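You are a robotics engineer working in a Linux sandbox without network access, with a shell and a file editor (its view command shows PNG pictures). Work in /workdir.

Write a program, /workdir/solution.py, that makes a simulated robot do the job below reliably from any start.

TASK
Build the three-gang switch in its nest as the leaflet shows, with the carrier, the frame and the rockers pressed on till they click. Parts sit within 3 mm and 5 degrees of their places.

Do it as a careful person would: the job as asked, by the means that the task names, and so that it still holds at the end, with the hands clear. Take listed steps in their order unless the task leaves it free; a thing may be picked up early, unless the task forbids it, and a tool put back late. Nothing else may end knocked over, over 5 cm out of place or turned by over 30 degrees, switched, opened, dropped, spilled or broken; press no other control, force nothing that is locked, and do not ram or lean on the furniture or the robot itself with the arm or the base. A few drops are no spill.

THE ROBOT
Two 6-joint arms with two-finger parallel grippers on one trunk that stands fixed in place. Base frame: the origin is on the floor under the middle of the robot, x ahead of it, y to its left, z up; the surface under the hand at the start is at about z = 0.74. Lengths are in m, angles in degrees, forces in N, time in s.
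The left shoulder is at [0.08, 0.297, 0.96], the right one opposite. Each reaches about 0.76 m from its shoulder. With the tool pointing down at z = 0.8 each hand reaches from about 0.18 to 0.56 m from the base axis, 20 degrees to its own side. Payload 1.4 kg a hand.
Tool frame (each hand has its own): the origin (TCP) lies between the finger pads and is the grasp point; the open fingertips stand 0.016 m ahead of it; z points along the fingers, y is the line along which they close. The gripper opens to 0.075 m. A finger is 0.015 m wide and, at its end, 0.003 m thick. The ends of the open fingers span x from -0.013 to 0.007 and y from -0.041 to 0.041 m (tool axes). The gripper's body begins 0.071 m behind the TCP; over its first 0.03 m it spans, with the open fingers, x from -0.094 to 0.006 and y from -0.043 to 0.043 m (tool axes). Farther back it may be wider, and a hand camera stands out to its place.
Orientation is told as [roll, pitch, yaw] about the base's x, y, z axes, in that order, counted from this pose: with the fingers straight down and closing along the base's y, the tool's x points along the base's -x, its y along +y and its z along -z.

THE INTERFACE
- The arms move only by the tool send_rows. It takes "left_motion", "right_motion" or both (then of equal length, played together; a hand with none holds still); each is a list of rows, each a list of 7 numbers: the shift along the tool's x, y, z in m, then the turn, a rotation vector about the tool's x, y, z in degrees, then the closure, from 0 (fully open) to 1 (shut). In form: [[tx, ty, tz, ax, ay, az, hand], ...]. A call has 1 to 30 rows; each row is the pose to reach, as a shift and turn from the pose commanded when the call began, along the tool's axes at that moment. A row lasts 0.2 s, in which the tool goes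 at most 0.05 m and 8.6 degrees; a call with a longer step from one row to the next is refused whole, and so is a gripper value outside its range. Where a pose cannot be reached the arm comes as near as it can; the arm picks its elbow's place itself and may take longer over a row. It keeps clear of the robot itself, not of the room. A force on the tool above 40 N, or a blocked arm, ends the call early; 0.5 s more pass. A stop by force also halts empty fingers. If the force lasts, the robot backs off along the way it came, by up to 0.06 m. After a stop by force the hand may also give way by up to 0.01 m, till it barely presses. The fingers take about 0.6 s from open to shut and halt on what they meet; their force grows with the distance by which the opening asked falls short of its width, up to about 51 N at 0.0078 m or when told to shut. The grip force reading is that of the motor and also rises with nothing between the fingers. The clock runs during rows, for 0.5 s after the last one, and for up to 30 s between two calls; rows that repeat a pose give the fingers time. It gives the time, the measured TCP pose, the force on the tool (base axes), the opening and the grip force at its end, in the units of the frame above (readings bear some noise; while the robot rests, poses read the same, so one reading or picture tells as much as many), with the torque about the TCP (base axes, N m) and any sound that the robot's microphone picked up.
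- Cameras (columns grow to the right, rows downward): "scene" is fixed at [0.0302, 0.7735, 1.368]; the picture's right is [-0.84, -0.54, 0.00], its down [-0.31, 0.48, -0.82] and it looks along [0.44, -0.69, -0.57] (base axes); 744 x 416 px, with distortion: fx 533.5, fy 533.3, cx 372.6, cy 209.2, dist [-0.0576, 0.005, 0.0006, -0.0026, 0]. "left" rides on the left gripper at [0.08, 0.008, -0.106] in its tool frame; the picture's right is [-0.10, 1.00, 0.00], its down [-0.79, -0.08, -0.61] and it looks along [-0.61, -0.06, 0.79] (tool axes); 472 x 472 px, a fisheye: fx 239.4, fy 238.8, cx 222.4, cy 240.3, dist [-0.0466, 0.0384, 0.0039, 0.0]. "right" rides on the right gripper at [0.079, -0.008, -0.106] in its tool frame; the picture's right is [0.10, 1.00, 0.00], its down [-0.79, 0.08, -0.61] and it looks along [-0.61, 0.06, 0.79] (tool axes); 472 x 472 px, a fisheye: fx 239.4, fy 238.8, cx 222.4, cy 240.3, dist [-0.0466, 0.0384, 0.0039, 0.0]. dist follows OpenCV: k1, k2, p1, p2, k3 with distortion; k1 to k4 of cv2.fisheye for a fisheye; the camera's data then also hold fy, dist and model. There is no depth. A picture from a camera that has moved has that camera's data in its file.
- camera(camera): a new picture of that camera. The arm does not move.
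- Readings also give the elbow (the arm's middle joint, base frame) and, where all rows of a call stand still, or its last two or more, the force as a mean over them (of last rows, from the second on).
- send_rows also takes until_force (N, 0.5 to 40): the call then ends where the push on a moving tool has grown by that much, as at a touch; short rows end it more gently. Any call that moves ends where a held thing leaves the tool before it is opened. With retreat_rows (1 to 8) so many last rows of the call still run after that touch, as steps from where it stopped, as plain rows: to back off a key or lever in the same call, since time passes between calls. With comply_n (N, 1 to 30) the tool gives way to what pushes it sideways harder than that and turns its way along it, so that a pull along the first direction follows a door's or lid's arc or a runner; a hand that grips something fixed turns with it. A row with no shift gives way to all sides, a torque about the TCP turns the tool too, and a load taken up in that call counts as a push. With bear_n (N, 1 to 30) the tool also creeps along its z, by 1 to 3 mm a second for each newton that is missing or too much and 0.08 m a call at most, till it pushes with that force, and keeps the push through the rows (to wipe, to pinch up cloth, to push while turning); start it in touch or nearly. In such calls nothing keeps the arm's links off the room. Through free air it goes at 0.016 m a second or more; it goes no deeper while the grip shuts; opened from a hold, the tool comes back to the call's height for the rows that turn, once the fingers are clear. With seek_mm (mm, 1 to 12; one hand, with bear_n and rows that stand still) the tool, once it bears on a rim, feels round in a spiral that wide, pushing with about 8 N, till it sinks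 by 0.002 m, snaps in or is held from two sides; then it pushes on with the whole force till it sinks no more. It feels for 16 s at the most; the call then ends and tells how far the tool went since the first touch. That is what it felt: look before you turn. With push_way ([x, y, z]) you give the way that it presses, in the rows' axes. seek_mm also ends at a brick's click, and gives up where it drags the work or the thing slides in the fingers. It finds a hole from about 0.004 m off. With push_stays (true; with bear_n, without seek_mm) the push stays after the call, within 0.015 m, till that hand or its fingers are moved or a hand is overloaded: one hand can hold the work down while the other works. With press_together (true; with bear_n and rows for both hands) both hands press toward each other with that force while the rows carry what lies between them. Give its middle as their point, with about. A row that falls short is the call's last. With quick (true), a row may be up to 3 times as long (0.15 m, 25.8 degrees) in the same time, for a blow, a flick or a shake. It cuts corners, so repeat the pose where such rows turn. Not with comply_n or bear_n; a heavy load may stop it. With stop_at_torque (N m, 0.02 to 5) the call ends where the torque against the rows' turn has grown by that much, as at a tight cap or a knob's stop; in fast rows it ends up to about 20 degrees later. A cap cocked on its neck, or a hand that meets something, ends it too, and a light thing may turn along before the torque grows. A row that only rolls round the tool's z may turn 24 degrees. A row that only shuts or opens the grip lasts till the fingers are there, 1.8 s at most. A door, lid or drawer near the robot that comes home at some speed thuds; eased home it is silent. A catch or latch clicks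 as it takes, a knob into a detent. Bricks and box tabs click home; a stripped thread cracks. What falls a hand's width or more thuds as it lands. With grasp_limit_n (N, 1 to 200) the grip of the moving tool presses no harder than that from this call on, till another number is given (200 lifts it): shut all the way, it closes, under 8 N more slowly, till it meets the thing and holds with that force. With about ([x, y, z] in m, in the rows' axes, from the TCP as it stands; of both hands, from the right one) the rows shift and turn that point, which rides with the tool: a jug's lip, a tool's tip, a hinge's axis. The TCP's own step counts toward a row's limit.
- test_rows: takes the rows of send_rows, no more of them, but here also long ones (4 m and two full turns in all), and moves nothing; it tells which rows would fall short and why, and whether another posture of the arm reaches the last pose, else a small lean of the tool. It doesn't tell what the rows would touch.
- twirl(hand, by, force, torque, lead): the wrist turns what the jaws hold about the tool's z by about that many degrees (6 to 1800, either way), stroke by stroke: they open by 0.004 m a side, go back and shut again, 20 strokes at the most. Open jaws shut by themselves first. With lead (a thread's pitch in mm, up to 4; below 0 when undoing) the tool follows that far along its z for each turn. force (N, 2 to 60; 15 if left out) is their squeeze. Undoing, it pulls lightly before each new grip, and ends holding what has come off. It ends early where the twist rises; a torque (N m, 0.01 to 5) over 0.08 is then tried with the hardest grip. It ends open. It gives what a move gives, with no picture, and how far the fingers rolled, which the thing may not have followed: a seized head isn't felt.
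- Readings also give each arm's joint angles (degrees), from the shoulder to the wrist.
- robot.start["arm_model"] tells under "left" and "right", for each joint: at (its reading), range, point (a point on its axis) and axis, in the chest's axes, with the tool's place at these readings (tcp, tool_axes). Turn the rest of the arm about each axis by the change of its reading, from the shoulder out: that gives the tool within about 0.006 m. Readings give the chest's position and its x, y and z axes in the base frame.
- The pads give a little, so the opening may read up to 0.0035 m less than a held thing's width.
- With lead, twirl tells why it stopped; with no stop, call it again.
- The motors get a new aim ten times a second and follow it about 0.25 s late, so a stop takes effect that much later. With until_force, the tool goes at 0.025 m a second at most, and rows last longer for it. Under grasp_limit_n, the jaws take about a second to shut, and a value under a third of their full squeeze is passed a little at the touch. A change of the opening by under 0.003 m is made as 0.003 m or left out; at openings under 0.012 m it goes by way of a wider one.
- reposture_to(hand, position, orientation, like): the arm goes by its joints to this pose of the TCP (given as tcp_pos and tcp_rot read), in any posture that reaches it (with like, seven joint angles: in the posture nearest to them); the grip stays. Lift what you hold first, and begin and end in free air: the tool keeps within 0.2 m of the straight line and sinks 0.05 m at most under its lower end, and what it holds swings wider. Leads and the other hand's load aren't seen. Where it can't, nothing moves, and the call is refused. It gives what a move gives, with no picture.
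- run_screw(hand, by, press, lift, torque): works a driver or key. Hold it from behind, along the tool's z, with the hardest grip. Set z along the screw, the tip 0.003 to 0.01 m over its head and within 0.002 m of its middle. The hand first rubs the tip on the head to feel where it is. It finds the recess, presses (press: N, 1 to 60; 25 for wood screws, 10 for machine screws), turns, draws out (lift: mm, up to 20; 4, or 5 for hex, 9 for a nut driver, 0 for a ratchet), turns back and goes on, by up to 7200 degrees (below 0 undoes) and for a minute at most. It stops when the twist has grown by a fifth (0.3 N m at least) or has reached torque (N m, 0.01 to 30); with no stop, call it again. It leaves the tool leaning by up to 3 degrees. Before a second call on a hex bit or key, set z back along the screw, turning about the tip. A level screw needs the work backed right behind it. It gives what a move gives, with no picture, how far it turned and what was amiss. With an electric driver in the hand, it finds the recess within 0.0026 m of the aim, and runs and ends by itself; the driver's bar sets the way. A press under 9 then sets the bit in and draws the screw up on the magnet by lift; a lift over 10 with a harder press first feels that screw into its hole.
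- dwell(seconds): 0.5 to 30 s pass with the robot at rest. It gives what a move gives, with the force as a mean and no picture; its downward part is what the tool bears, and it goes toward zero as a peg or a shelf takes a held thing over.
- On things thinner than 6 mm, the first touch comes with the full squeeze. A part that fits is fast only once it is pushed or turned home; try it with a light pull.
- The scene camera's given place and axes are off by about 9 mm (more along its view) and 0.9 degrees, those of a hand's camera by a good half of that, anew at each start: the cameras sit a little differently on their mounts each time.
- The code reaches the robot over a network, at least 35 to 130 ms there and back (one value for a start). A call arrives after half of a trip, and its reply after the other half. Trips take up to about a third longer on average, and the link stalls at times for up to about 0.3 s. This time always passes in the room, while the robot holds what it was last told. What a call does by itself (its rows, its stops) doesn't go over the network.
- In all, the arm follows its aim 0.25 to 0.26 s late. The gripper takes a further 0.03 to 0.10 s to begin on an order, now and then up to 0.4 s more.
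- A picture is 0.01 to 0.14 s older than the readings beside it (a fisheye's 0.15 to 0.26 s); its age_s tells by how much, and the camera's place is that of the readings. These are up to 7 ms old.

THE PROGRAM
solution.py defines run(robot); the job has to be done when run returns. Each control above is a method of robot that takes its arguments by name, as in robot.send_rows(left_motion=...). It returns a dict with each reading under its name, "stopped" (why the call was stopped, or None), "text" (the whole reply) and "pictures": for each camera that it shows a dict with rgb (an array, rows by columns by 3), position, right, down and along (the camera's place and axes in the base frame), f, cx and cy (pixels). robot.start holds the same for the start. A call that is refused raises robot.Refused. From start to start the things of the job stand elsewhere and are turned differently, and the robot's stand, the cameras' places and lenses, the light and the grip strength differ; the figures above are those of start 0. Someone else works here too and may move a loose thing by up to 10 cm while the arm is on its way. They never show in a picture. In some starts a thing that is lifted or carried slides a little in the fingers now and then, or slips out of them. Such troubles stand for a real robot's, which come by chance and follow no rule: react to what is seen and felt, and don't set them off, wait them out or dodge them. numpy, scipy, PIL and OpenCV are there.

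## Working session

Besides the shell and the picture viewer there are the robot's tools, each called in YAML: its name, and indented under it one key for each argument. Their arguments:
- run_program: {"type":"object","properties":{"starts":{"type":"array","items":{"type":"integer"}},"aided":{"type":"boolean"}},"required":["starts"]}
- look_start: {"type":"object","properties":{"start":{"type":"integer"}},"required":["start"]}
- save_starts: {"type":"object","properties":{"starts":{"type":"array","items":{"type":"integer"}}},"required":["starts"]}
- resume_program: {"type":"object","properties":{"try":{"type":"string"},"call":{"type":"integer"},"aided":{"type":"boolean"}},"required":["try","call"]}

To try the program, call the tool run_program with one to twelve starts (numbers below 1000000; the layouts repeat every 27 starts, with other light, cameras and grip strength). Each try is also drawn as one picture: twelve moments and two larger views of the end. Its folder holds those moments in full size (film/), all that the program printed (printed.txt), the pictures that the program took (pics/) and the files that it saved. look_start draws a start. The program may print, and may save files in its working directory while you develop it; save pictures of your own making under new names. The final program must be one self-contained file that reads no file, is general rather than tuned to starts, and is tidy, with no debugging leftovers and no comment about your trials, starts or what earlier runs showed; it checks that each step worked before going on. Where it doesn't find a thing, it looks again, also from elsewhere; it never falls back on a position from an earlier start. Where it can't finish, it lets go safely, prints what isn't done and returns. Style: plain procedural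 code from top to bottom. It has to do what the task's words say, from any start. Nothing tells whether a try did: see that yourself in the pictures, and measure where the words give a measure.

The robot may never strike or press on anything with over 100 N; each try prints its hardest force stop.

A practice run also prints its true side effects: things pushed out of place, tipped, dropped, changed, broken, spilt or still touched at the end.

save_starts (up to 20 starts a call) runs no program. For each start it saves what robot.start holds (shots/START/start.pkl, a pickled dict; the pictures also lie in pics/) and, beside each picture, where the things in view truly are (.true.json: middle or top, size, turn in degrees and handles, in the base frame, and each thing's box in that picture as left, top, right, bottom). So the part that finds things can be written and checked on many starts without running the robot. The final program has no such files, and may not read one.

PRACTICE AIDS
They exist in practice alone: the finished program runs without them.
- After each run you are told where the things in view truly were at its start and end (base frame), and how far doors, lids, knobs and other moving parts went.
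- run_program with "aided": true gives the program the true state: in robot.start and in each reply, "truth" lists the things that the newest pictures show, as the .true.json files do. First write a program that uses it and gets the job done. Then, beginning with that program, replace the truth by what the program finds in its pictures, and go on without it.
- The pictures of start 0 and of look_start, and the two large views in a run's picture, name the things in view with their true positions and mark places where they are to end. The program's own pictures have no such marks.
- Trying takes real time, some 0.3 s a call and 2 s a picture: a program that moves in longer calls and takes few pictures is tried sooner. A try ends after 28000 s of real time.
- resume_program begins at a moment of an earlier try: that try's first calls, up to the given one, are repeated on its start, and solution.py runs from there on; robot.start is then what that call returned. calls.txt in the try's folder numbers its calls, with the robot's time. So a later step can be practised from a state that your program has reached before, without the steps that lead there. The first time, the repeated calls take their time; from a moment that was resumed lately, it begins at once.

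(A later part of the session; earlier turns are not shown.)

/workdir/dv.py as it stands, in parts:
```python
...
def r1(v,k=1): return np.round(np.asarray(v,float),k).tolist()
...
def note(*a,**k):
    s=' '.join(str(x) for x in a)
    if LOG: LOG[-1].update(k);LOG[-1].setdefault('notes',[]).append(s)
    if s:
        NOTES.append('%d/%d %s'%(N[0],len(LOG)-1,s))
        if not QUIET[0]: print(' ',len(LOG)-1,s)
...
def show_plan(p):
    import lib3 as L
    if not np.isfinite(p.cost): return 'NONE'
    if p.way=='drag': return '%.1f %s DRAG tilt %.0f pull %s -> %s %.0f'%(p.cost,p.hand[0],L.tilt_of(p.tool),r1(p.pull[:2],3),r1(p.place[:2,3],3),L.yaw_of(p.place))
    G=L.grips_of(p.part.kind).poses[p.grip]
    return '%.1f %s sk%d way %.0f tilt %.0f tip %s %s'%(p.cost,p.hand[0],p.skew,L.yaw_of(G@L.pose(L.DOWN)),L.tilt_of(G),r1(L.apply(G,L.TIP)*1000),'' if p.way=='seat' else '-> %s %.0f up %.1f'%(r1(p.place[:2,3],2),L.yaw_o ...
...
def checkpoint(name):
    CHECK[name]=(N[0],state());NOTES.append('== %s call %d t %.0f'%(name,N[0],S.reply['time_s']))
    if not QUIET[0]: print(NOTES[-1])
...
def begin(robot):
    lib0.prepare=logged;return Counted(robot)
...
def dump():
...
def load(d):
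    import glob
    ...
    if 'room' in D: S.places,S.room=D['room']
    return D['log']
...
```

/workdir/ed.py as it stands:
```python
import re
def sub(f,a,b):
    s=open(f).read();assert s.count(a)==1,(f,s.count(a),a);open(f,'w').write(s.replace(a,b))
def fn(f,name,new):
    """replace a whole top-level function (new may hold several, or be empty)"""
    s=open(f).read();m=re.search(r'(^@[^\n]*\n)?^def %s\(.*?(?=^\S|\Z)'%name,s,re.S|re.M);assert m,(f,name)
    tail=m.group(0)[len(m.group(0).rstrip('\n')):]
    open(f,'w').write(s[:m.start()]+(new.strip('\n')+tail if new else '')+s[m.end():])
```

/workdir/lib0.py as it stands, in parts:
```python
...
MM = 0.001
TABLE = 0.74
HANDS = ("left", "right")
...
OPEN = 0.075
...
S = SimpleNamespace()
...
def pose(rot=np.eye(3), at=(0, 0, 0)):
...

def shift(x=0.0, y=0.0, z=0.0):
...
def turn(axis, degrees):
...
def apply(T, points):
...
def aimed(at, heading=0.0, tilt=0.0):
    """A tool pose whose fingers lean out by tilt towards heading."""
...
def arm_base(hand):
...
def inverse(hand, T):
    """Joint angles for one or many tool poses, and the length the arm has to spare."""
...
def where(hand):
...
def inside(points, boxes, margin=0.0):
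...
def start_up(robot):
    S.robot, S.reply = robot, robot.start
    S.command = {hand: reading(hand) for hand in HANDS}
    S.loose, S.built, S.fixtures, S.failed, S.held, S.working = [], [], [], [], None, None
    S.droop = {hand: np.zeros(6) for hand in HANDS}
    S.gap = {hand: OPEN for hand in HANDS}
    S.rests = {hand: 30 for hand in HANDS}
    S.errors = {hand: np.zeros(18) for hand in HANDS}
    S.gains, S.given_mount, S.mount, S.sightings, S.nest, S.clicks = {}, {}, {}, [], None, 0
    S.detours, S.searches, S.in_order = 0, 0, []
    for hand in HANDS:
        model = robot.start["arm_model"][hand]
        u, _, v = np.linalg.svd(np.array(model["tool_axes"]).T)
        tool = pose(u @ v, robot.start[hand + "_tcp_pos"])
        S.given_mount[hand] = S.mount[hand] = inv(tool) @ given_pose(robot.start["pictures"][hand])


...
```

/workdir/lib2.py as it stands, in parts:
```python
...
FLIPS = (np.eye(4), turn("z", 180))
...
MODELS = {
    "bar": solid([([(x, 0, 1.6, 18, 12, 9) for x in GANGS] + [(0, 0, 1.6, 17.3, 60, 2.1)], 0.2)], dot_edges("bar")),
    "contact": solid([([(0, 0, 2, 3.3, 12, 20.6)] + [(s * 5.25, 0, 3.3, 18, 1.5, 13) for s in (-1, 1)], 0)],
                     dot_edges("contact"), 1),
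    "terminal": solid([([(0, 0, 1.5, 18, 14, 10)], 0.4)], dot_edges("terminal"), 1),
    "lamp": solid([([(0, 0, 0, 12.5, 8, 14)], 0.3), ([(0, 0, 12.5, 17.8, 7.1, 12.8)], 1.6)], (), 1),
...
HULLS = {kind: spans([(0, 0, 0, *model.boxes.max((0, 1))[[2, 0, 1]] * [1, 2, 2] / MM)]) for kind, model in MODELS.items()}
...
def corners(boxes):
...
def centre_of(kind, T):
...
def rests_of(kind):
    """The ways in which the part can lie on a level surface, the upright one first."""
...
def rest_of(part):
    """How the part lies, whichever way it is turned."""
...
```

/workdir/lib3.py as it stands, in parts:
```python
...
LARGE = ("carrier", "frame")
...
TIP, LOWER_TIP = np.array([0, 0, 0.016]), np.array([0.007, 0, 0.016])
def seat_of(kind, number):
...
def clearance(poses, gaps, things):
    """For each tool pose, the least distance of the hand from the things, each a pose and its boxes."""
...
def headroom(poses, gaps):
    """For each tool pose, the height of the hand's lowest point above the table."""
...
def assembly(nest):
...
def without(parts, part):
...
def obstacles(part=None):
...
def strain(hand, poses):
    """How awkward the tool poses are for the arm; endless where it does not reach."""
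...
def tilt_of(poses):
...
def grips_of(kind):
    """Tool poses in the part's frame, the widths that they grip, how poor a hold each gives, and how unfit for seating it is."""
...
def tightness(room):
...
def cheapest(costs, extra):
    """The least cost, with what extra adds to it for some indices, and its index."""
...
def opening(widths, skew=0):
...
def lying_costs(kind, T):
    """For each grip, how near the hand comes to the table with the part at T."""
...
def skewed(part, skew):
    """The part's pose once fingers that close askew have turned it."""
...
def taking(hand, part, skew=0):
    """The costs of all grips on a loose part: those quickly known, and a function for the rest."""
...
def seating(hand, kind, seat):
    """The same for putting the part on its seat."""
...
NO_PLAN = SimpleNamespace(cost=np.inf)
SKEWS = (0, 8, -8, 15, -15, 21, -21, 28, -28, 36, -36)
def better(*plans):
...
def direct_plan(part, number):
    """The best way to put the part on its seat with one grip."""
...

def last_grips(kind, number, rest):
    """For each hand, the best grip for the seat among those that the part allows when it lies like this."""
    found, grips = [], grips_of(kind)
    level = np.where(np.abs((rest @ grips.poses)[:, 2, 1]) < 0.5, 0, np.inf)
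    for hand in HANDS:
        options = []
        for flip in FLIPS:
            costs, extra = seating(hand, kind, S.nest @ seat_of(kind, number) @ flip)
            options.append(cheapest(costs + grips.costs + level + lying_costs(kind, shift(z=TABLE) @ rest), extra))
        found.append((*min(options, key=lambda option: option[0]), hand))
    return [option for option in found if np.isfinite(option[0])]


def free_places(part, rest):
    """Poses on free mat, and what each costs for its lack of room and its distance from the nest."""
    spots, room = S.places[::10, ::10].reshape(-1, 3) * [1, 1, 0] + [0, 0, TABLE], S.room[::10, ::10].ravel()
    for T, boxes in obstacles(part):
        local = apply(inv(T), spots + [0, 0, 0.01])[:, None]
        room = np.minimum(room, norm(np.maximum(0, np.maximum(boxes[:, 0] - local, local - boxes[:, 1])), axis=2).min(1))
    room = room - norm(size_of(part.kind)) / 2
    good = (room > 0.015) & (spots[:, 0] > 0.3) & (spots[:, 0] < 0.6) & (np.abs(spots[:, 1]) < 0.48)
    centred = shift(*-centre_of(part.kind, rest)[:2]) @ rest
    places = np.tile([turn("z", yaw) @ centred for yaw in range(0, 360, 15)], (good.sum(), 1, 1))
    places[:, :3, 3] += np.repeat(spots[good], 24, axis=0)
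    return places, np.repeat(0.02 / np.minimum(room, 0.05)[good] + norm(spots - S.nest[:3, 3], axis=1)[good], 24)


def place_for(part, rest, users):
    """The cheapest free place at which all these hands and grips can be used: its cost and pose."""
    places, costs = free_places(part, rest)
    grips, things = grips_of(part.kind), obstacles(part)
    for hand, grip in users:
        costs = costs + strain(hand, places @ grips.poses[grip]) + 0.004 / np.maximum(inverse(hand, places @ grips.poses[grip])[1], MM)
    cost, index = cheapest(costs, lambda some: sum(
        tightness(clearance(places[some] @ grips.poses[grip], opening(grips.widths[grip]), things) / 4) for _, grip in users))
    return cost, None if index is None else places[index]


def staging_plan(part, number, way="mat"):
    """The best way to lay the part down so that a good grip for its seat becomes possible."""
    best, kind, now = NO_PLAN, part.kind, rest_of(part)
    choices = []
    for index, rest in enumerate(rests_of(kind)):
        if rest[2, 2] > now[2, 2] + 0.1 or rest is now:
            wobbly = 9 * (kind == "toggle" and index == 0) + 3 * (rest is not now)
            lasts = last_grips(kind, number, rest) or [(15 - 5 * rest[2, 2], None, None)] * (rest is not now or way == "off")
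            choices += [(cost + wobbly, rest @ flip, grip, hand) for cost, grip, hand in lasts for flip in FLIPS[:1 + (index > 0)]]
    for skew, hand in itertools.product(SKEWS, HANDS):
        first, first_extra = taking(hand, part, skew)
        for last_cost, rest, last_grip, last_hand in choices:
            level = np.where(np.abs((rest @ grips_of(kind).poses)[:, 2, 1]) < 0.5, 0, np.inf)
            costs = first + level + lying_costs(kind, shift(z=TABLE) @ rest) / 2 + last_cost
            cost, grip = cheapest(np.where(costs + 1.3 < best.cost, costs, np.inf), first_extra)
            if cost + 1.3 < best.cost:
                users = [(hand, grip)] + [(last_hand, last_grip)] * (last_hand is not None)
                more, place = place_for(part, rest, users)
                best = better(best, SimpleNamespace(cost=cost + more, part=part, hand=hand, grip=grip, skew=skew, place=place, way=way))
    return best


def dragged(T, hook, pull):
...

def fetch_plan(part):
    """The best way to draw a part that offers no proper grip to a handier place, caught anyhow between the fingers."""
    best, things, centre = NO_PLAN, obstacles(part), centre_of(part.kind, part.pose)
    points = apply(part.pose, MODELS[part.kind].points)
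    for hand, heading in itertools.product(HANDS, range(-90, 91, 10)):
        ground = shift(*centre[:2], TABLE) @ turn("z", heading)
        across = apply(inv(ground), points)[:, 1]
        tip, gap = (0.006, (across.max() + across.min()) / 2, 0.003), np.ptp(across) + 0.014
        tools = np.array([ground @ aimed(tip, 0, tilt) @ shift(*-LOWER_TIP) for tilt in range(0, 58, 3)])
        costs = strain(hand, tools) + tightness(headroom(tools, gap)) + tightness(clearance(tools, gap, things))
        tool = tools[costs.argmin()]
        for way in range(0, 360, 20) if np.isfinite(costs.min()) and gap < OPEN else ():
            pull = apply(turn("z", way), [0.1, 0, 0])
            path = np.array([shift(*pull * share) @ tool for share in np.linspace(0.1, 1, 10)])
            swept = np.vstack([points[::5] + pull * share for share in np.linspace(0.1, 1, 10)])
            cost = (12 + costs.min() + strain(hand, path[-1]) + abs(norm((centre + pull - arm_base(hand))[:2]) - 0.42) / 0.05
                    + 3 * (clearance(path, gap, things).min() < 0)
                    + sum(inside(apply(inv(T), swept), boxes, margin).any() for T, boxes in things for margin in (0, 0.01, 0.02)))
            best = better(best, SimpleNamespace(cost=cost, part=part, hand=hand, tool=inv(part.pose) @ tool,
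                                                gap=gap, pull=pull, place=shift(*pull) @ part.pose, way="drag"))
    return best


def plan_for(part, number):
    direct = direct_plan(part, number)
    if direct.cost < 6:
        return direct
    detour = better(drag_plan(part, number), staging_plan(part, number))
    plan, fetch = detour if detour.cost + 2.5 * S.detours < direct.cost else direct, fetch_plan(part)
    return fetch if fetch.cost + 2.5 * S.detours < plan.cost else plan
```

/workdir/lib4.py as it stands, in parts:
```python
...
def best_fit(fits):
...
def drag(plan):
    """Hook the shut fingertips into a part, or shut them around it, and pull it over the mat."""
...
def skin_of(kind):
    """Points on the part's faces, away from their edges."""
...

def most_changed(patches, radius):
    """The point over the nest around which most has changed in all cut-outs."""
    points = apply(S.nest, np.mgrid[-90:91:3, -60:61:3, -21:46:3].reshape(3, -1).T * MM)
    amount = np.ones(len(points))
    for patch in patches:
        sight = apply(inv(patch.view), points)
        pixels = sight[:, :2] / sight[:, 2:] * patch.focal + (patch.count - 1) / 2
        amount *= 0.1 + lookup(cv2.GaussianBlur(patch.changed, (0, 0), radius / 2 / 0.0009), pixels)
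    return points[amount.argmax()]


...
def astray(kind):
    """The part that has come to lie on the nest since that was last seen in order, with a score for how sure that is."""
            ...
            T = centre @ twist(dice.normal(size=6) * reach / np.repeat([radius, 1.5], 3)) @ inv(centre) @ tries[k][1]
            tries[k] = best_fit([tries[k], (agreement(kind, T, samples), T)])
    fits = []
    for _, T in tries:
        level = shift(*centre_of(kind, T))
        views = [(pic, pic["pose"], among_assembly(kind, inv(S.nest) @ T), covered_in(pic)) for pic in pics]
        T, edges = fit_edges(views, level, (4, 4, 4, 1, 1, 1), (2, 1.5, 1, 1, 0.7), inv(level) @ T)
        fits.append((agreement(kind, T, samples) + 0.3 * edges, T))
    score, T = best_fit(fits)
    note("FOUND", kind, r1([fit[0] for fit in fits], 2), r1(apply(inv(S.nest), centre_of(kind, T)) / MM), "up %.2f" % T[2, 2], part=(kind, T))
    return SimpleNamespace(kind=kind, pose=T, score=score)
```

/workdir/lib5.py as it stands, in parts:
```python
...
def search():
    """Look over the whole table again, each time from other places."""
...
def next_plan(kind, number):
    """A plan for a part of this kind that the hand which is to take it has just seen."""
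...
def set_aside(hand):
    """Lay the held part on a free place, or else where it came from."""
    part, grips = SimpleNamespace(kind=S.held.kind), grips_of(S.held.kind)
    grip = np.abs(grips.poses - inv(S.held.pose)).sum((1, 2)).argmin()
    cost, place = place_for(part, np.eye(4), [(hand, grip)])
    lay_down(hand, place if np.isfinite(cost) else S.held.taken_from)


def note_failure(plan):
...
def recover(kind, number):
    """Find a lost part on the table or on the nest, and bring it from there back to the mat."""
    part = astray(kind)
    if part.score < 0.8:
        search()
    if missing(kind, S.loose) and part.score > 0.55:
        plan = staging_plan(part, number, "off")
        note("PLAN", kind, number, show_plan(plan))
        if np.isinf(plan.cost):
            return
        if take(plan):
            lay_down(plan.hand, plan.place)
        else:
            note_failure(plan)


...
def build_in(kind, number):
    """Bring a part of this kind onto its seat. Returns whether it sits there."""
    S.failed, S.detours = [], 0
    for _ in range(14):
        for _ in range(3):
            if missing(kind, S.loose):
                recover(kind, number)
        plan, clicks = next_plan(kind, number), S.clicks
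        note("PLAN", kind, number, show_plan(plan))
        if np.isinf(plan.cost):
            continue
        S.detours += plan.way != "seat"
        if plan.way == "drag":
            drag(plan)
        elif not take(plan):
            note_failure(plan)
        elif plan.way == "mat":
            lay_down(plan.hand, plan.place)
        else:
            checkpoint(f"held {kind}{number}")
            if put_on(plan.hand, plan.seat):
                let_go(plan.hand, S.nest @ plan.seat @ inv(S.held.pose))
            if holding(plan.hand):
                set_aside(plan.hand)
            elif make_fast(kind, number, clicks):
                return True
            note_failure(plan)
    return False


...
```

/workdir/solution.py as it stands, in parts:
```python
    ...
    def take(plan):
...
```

```bash
cd /workdir; python - <<'E'
from ed import *
fn('lib3.py','last_grips','''
def resting_costs(kind, rest, share=1):
    """For each grip, how well the hand can use it on the part when that lies like this."""
    level = np.abs((rest @ grips_of(kind).poses)[:, 2, 1]) < 0.5
    return np.where(level, share * lying_costs(kind, shift(z=TABLE) @ rest), np.inf)


@functools.cache
def leanings(kind, index):
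    """The slants, as poses in the part's frame, from which it falls into this way of lying when let go; each with a cost."""
    rest, found = rests_of(kind)[index], [(0, np.eye(4))]
    points = apply(rest, corners(HULLS[kind]).reshape(-1, 3))
    weight, foot = centre_of(kind, rest), points[points[:, 2] < 0.1 * MM]
    for (axis, across), side in itertools.product((("x", 1), ("y", 0)), (-1, 1)):
        tipping = np.degrees(np.arctan2(np.abs(foot[:, across] - weight[across]).min(), weight[2]))
        slant = turn(axis, side * min(0.55 * tipping, 30))
        found.append((0.7, inv(rest) @ shift(z=-apply(slant, points)[:, 2].min()) @ slant @ rest))
    return found if kind not in LARGE + ("toggle",) else found[:1]


def next_grips(kind, number, rest):
    """The best grips with which to go on from this way of lying: to the seat, or to a more upright one. Each with cost and hand."""
    found, usable = [], grips_of(kind).costs + resting_costs(kind, rest)
    for hand in HANDS:
        options = []
        for flip in FLIPS:
            costs, extra = seating(hand, kind, S.nest @ seat_of(kind, number) @ flip)
            options.append(cheapest(costs + usable, extra))
        for (index, other), flip in itertools.product(enumerate(rests_of(kind)), FLIPS):
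            for more, lean in leanings(kind, index) if other[2, 2] > rest[2, 2] + 0.1 else ():
                costs = usable + resting_costs(kind, other @ lean @ flip, 0.5) + more + 14 - 5 * other[2, 2]
                options.append((costs.min(), costs.argmin()))
        found.append((*min(options, key=lambda option: option[0]), hand))
    return [option for option in found if np.isfinite(option[0])]
''')
fn('lib3.py','place_for','''
def place_for(part, rest, users):
    """The cheapest free place at which all these hands, tool poses and widths can be used: its cost and pose."""
    places, costs = free_places(part, rest)
    things = obstacles(part)
    for hand, tool, _ in users:
        costs = costs + strain(hand, places @ tool) + 0.004 / np.maximum(inverse(hand, places @ tool)[1], MM)
    cost, index = cheapest(costs, lambda some: sum(
        tightness(clearance(places[some] @ tool, opening(wide), things) / 4) for _, tool, wide in users))
    return cost, None if index is None else places[index]
''')
fn('lib3.py','staging_plan','''
def staging_plan(part, number, way="mat"):
    """The best way to lay the part down so that it can go on from there."""
    best, kind, now, grips = NO_PLAN, part.kind, rest_of(part), grips_of(part.kind)
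    choices = []
    for index, rest in enumerate(rests_of(kind)):
        if rest[2, 2] > now[2, 2] + 0.1 or rest is now:
            wobbly = 9 * (kind == "toggle" and index == 0) + 3 * (rest is not now)
            for cost, grip, hand in next_grips(kind, number, rest):
                for more, lean in leanings(kind, index)[:1 if rest is now else None]:
                    choices += [(cost + wobbly + more + resting_costs(kind, rest @ lean @ flip, 0.5), rest, lean @ flip,
                                 (hand, grips.poses[grip], grips.widths[grip])) for flip in FLIPS[:1 + (index > 0)]]
    for skew, hand in itertools.product(SKEWS, HANDS):
        first, first_extra = taking(hand, part, skew)
        for then, rest, lean, next_user in sorted(choices, key=lambda choice: (first + choice[0]).min()):
            cost, grip = cheapest(np.where(first + then + 1.3 < best.cost, first + then, np.inf), first_extra)
            if cost + 1.3 < best.cost:
                more, place = place_for(part, rest, [(hand, lean @ grips.poses[grip], grips.widths[grip]), next_user])
                if cost + more < best.cost:
                    best = SimpleNamespace(cost=cost + more, part=part, hand=hand, grip=grip, skew=skew, place=place @ lean, way=way)
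    return best
''')
fn('lib3.py','fetch_plan','''
def fetch_plan(part):
    """The best way to draw a part that offers no proper grip to a handier place, caught anyhow between the fingers."""
    best, things, centre = NO_PLAN, obstacles(part), centre_of(part.kind, part.pose)
    points = apply(part.pose, MODELS[part.kind].points)
    for hand, heading in itertools.product(HANDS, range(-90, 91, 6)):
        ground = shift(*centre[:2], TABLE) @ turn("z", heading)
        across = apply(inv(ground), points)[:, 1]
        middle, gap = (across.max() + across.min()) / 2, np.ptp(across) + 0.014
        tools = np.array([ground @ aimed((tilt / 10 * MM, middle, (3 + tilt / 10) * MM), 0, tilt) @ shift(*-TIP) for tilt in range(0, 58, 3)])
        costs = strain(hand, tools) + tightness(headroom(tools, gap)) + tightness(clearance(tools, gap, things)) + gap / 0.005
        tool = tools[costs.argmin()]
        for way in range(0, 360, 30) if np.isfinite(costs.min()) and gap < OPEN else ():
            pull = apply(turn("z", way), [0.1, 0, 0])
            path = np.array([shift(*pull * share) @ tool for share in np.linspace(0.1, 1, 10)])
            swept = np.vstack([points[::5] + pull * share for share in np.linspace(0.1, 1, 10)])
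            cost = (costs.min() + strain(hand, path[-1]) + abs(norm((centre + pull - arm_base(hand))[:2]) - 0.42) / 0.05
                    + 3 * (clearance(path, gap, things).min() < 0)
                    + sum(inside(apply(inv(T), swept), boxes, margin).any() for T, boxes in things for margin in (0, 0.01, 0.02)))
            best = better(best, SimpleNamespace(cost=cost, part=part, hand=hand, tool=inv(part.pose) @ tool,
                                                gap=gap, pull=pull, place=shift(*pull) @ part.pose, way="drag"))
    return best
''')
sub('lib3.py','''    plan, fetch = detour if detour.cost + 2.5 * S.detours < direct.cost else direct, fetch_plan(part)
    return fetch if fetch.cost + 2.5 * S.detours < plan.cost else plan
''','''    plan = detour if detour.cost + 2.5 * S.detours < direct.cost else direct
    return plan if np.isfinite(plan.cost) else fetch_plan(part)
''')
sub('lib5.py','''    part, grips = SimpleNamespace(kind=S.held.kind), grips_of(S.held.kind)
    grip = np.abs(grips.poses - inv(S.held.pose)).sum((1, 2)).argmin()
    cost, place = place_for(part, np.eye(4), [(hand, grip)])
''','''    cost, place = place_for(S.held, np.eye(4), [(hand, inv(S.held.pose), S.held.width)])
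''')
E
cat > t53.py <<'E'
from dv import *
from lib5 import *
import time
L=load('047_start190');S.loose=[];S.failed=[];S.detours=0;ALL=list(S.built)
at=eval(sys.argv[2]) if len(sys.argv)>2 else (.45,.3)
for kind in sys.argv[1].split(','):
  S.built=ALL[:[b[0] for b in ALL].index(kind)]
  for i,rest in enumerate(rests_of(kind)):
    if i==0: continue
    o=[];t=time.time()
    for yaw in range(0,360,90):
        p=SimpleNamespace(kind=kind,pose=shift(*at,TABLE)@turn('z',yaw)@shift(*-centre_of(kind,rest)[:2])@rest,upright=False);S.loose=[p]
        pl=better(direct_plan(p,0),staging_plan(p,0))
        G=grips_of(kind).poses[pl.grip] if np.isfinite(pl.cost) else 0
        o.append('-' if np.isinf(pl.cost) else '%.0f%s%d%s'%(pl.cost,pl.hand[0],tilt_of(skewed(p,pl.skew)@G),'' if pl.way=='seat' else '>%d:%.2f'%(tilt_of(pl.place@G),pl.place[2,2])))
    print(kind,r1(rest[2,:3],2),' '.join(o),'%.0fs'%(time.time()-t),flush=True)
E
(timeout 550 python t53.py contact,lamp,terminal > o1.txt 2>&1 &) ; timeout 550 python t53.py bar,rocker,toggle > o2.txt 2>&1; cat o1.txt o2.txt
```

```text
contact [0.0, 0.0, -1.0] 17l-21>54:-0.25 17l42>-33:-0.25 17l-21>54:-0.25 17l42>-33:-0.25 50s
contact [0.0, -0.97, -0.25] 9l-29>55:0.94 9l47>-37:0.94 9l-29>55:0.94 14l0>0:-0.25 42s
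contact [-1.0, 0.0, 0.0] 10l-14>56:0.95 9l-14>56:0.95 9l54>-36:1.00 9l-14>56:0.95 40s
lamp [0.0, -1.0, 0.0] 10l-14>53:0.93 10l33>-35:0.93 10l-14>53:0.93 10l-14>53:0.93 47s
lamp [-1.0, 0.0, 0.0] 15l-21>55:0.97 12l-24>52:0.97 12l54>-36:1.00 12l-24>52:0.97 51s
lamp [0.0, 0.0, -1.0] 17l-9>52:-0.48 17l27>-34:-0.48 17l-9>52:-0.48 17l26>-34:-0.48 59s
terminal [0.0, -1.0, 0.0] 10l-21>53:0.96 10l39>-35:0.96 10l-21>53:0.96 10l-18>56:0.96 48s
bar [0.0, -1.0, 0.0] 16l-21>54:0.97 16l39>-36:0.97 16l-21>54:0.97 17l-21>54:0.97 64s
bar [0.0, 0.0, -1.0] 23l2>2:-1.00 23l-2>-2:-1.00 23l2>2:-1.00 23l-2>-2:-1.00 91s
rocker [-1.0, 0.0, 0.0] 9l-5>54:0.87 9l-14>45:0.87 9l27>-33:0.87 9l-14>45:0.87 43s
rocker [0.0, 0.0, -1.0] 15l54>-35:0.00 15l-24>53:-0.22 15l54>-35:0.00 15l-24>53:-0.22 38s
toggle [-0.91, 0.0, 0.41] 7l-3>-3:0.41 5l-36 6l54 5l-36 21s
toggle [0.0, -0.92, 0.4] 5l-36 6l21>21:0.40 5l-36 6l5>5:0.40 22s
toggle [-1.0, 0.0, 0.0] 10l26>50:0.41 10l-14>8:0.41 9l24>0:0.41 10l-14>8:0.41 31s
toggle [0.0, -1.0, 0.0] 10l-14>8:0.40 9l24>0:0.40 10l-14>8:0.40 10l29>53:0.40 29s
toggle [0.0, 0.0, -1.0] 17l54>-35:0.00 17l-36>53:0.00 17l54>-35:0.00 17l-36>53:0.00 29s
```

```bash
cd /workdir; pkill -f t53.py; python - <<'E'
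from ed import *
fn('lib3.py','resting_costs','''
def resting_costs(kind, rest):
    """For each grip, how well the hand can use it on the part when that lies like this."""
    level = np.abs((rest @ grips_of(kind).poses)[:, 2, 1]) < 0.5
    return np.where(level, lying_costs(kind, shift(z=TABLE) @ rest), np.inf)
''')
fn('lib3.py','leanings','''
@functools.cache
def layings(kind, index):
    """The slants, as poses in the part's frame, from which it falls into this way of lying; each with the costs of all grips."""
    rest, slants = rests_of(kind)[index], [(0, np.eye(4))]
    points = apply(rest, corners(HULLS[kind]).reshape(-1, 3))
    weight, foot = centre_of(kind, rest), points[points[:, 2] < 0.1 * MM]
    for (axis, across), side in itertools.product((("x", 1), ("y", 0)), (-1, 1)) if kind not in LARGE + ("toggle",) else ():
        tipping = np.degrees(np.arctan2(np.abs(foot[:, across] - weight[across]).min(), weight[2]))
        slant = turn(axis, side * min(0.55 * tipping, 30))
        slants.append((0.7, inv(rest) @ shift(z=-apply(slant, points)[:, 2].min()) @ slant @ rest))
    found = []
    for (cost, slant), flip in itertools.product(slants, FLIPS[:1 + (index > 0)]):
        T = rest @ slant @ flip
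        steep = np.maximum(0, np.abs(tilt_of(T @ grips_of(kind).poses) - 10) - 30) / 15
        found.append((slant @ flip, cost + steep ** 2 + resting_costs(kind, T) / 2 + 9 * (kind == "toggle" and index == 0)))
    return found
''')
fn('lib3.py','next_grips','''
def next_grips(kind, number, now):
    """For this way of lying and the more upright ones, each hand's best grip to go on: to the seat, or more upright still."""
    found, rests = {}, rests_of(kind)
    for index, rest in sorted(enumerate(rests), key=lambda entry: -entry[1][2, 2]):
        if rest is now or rest[2, 2] > now[2, 2] + 0.1:
            usable = grips_of(kind).costs + resting_costs(kind, rest)
            rightings = [usable + costs + 5 + min(options)[0] for other, options in found.items()
                         if rests[other][2, 2] > rest[2, 2] + 0.1 for _, costs in layings(kind, other)]
            found[index] = []
            for hand in HANDS:
                seatings = [seating(hand, kind, S.nest @ seat_of(kind, number) @ flip) for flip in FLIPS]
                options = [cheapest(costs + usable, extra) for costs, extra in seatings] + [(c.min(), c.argmin()) for c in rightings]
                cost, grip = min(options, key=lambda option: option[0])
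                found[index].append((cost, hand, grip))
    return found
''')
fn('lib3.py','staging_plan','''
def staging_plan(part, number, way="mat"):
    """The best way to lay the part down so that it can go on from there."""
    best, kind, now, grips = NO_PLAN, part.kind, rest_of(part), grips_of(part.kind)
    choices = []
    for index, options in next_grips(kind, number, now).items():
        rest = rests_of(kind)[index]
        choices += [(cost + costs + 3 * (rest is not now), rest, slant, (hand, grips.poses[grip], grips.widths[grip]))
                    for cost, hand, grip in options if np.isfinite(cost)
                    for slant, costs in layings(kind, index)[:1 + (index > 0) if rest is now else None]]
    for skew, hand in itertools.product(SKEWS, HANDS):
        first, first_extra = taking(hand, part, skew)
        for then, rest, slant, next_user in sorted(choices, key=lambda choice: (first + choice[0]).min()):
            cost, grip = cheapest(np.where(first + then + 1.3 < best.cost, first + then, np.inf), first_extra)
            if cost + 1.3 < best.cost:
                more, place = place_for(part, rest, [(hand, slant @ grips.poses[grip], grips.widths[grip]), next_user])
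                if cost + more < best.cost:
                    best = SimpleNamespace(cost=cost + more, part=part, hand=hand, grip=grip, skew=skew, place=place @ slant, way=way)
    return best
''')
# astray: support + alternate trust
sub('lib4.py','''    score, T = best_fit(fits)
    note("FOUND"''','''    score, T = best_fit(fits)
    score *= support_gap(apply(T, skin_of(kind))).min() < 0.006
    note("FOUND"''')
sub('lib4.py','''def most_changed(patches, radius):
    """The point over the nest around which most has changed in all cut-outs."""
    points = apply(S.nest, np.mgrid[-90:91:3, -60:61:3, -21:46:3].reshape(3, -1).T * MM)
''','''def support_gap(points):
    """How far each point is from the table and the assembly."""
    return np.min([points[:, 2] - TABLE] + [distances(T, boxes, points) for T, boxes in assembly(S.nest)], 0)


def most_changed(patches, radius):
    """The point on the nest around which most has changed in all cut-outs."""
    points = apply(S.nest, np.mgrid[-90:91:3, -60:61:3, -21:46:3].reshape(3, -1).T * MM)
    points = points[support_gap(points) < radius]
''')
sub('lib3.py','''        local = apply(inv(T), spots + [0, 0, 0.01])[:, None]
        room = np.minimum(room, norm(np.maximum(0, np.maximum(boxes[:, 0] - local, local - boxes[:, 1])), axis=2).min(1))
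''','''        room = np.minimum(room, distances(T, boxes, spots + [0, 0, 0.01]))
''')
sub('lib3.py','''def free_places(part, rest):''','''def distances(T, boxes, points):
    """How far each point is from the boxes at the pose T."""
    local = apply(inv(T), points)[:, None]
    return norm(np.maximum(0, np.maximum(boxes[:, 0] - local, local - boxes[:, 1])), axis=2).min(1)


def free_places(part, rest):''')
sub('lib5.py','''    part = astray(kind)
    if part.score < 0.8:
        search()
''','''    part, S.losses = astray(kind), S.losses + 1
    if part.score < (0.55, 0.8, np.inf)[S.losses % 3]:
        search()
''')
sub('lib5.py','S.failed, S.detours = [], 0','S.failed, S.detours, S.losses = [], 0, 0')
sub('lib0.py','S.detours, S.searches, S.in_order = 0, 0, []','S.detours, S.searches, S.losses, S.in_order = 0, 0, 0, []')
E
sed -i 's/range(0,360,90)/(0,110,200)/' t53.py
(timeout 550 python t53.py contact,lamp,terminal > o1.txt 2>&1 &) ; timeout 550 python t53.py bar,rocker,toggle,carrier,frame > o2.txt 2>&1; cat o1.txt o2.txt
```

```text
contact [0.0, 0.0, -1.0] 16l-15>38:-0.59 16l33>-20:-0.59 16l-12>41:-0.59 29s
contact [0.0, -0.97, -0.25] 10l-35>49:0.94 10l53>-31:0.94 10l-35>49:0.94 24s
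contact [-1.0, 0.0, 0.0] 11l-18>53:0.95 10l48>-23:0.95 10l48>-23:0.95 26s
lamp [0.0, -1.0, 0.0] 11l-24>44:0.93 11l45>-23:0.93 11l-24>44:0.93 32s
lamp [-1.0, 0.0, 0.0] 16l0>0:0.00 12l54>-22:0.97 12l54>-22:0.97 32s
lamp [0.0, 0.0, -1.0] 18l-18>43:-0.48 17l36>-25:-0.48 18l36>-25:-0.48 29s
terminal [0.0, -1.0, 0.0] 10l-30>44:0.96 10l48>-26:0.96 10l-30>44:0.96 33s
terminal [-1.0, 0.0, 0.0] 10l-18>51:0.93 9l-24>45:0.93 9l45>-24:0.93 28s
terminal [0.0, 0.0, -1.0] 16l36>-25:-0.48 16l36>-25:-0.48 16l36>-25:-0.48 29s
bar [0.0, -1.0, 0.0] 16l-30>45:0.97 17l54>-21:0.97 16l-30>45:0.97 44s
bar [0.0, 0.0, -1.0] 27l-15>45:-0.50 27l36>-23:-0.50 27l36>-23:-0.50 47s
rocker [-1.0, 0.0, 0.0] 9l-14>45:0.87 9l36>-24:0.87 9l36>-24:0.87 31s
rocker [0.0, 0.0, -1.0] 16l51>-26:-0.22 16l-33>44:-0.22 16l51>-26:-0.22 20s
toggle [-0.91, 0.0, 0.41] 7l-3>-3:0.41 5l-36 6l54 16s
toggle [0.0, -0.92, 0.4] 5l-36 6l33>33:0.40 5l-36 15s
toggle [-1.0, 0.0, 0.0] 10l15>38:0.41 9l33>9:0.41 9l24>0:0.41 20s
toggle [0.0, -1.0, 0.0] 10l-14>8:0.40 9l24>0:0.40 10l15>38:0.40 19s
toggle [0.0, 0.0, -1.0] 18l54>-35:0.00 18l-36>53:0.00 18l54>-35:0.00 17s
carrier [0.0, 0.0, -1.0] - - - 31s
frame [0.0, 0.0, -1.0] - - - 17s
```

```bash
cd /workdir; cat > far_dev.py <<'E'
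import sys;sys.path.insert(0,'/workdir')
import dv,lib5
from lib5 import *
def run(robot):
  try:
    dv.QUIET[0]=True
    ALL=[(k,n) for k in FITS for n in (0,2,1)[:COUNTS[k]]]
    def build():
        for part in [p for p in S.loose if p.kind not in LARGE][:1]:
            kind=part.kind;S.built=ALL[:ALL.index((kind,0))];S.failed,S.detours=[],0
            others=[p for p in S.loose if p.kind==kind and p is not part]
            for p in others: S.loose=without(S.loose,p);S.fixtures.append(p)
            for _ in range(4):
                plan=next_plan(kind,0);note("PLAN",kind,0,show_plan(plan))
                if np.isinf(plan.cost): break
                if plan.way=='drag': drag(plan)
                elif take(plan): set_aside(plan.hand);break
                else: note_failure(plan)
            checkpoint('done '+kind)
    lib5.build=build
    lib5.run(dv.begin(robot))
  finally: dv.dump()
E
cp far_dev.py solution.py
```

```text
(no output)
```

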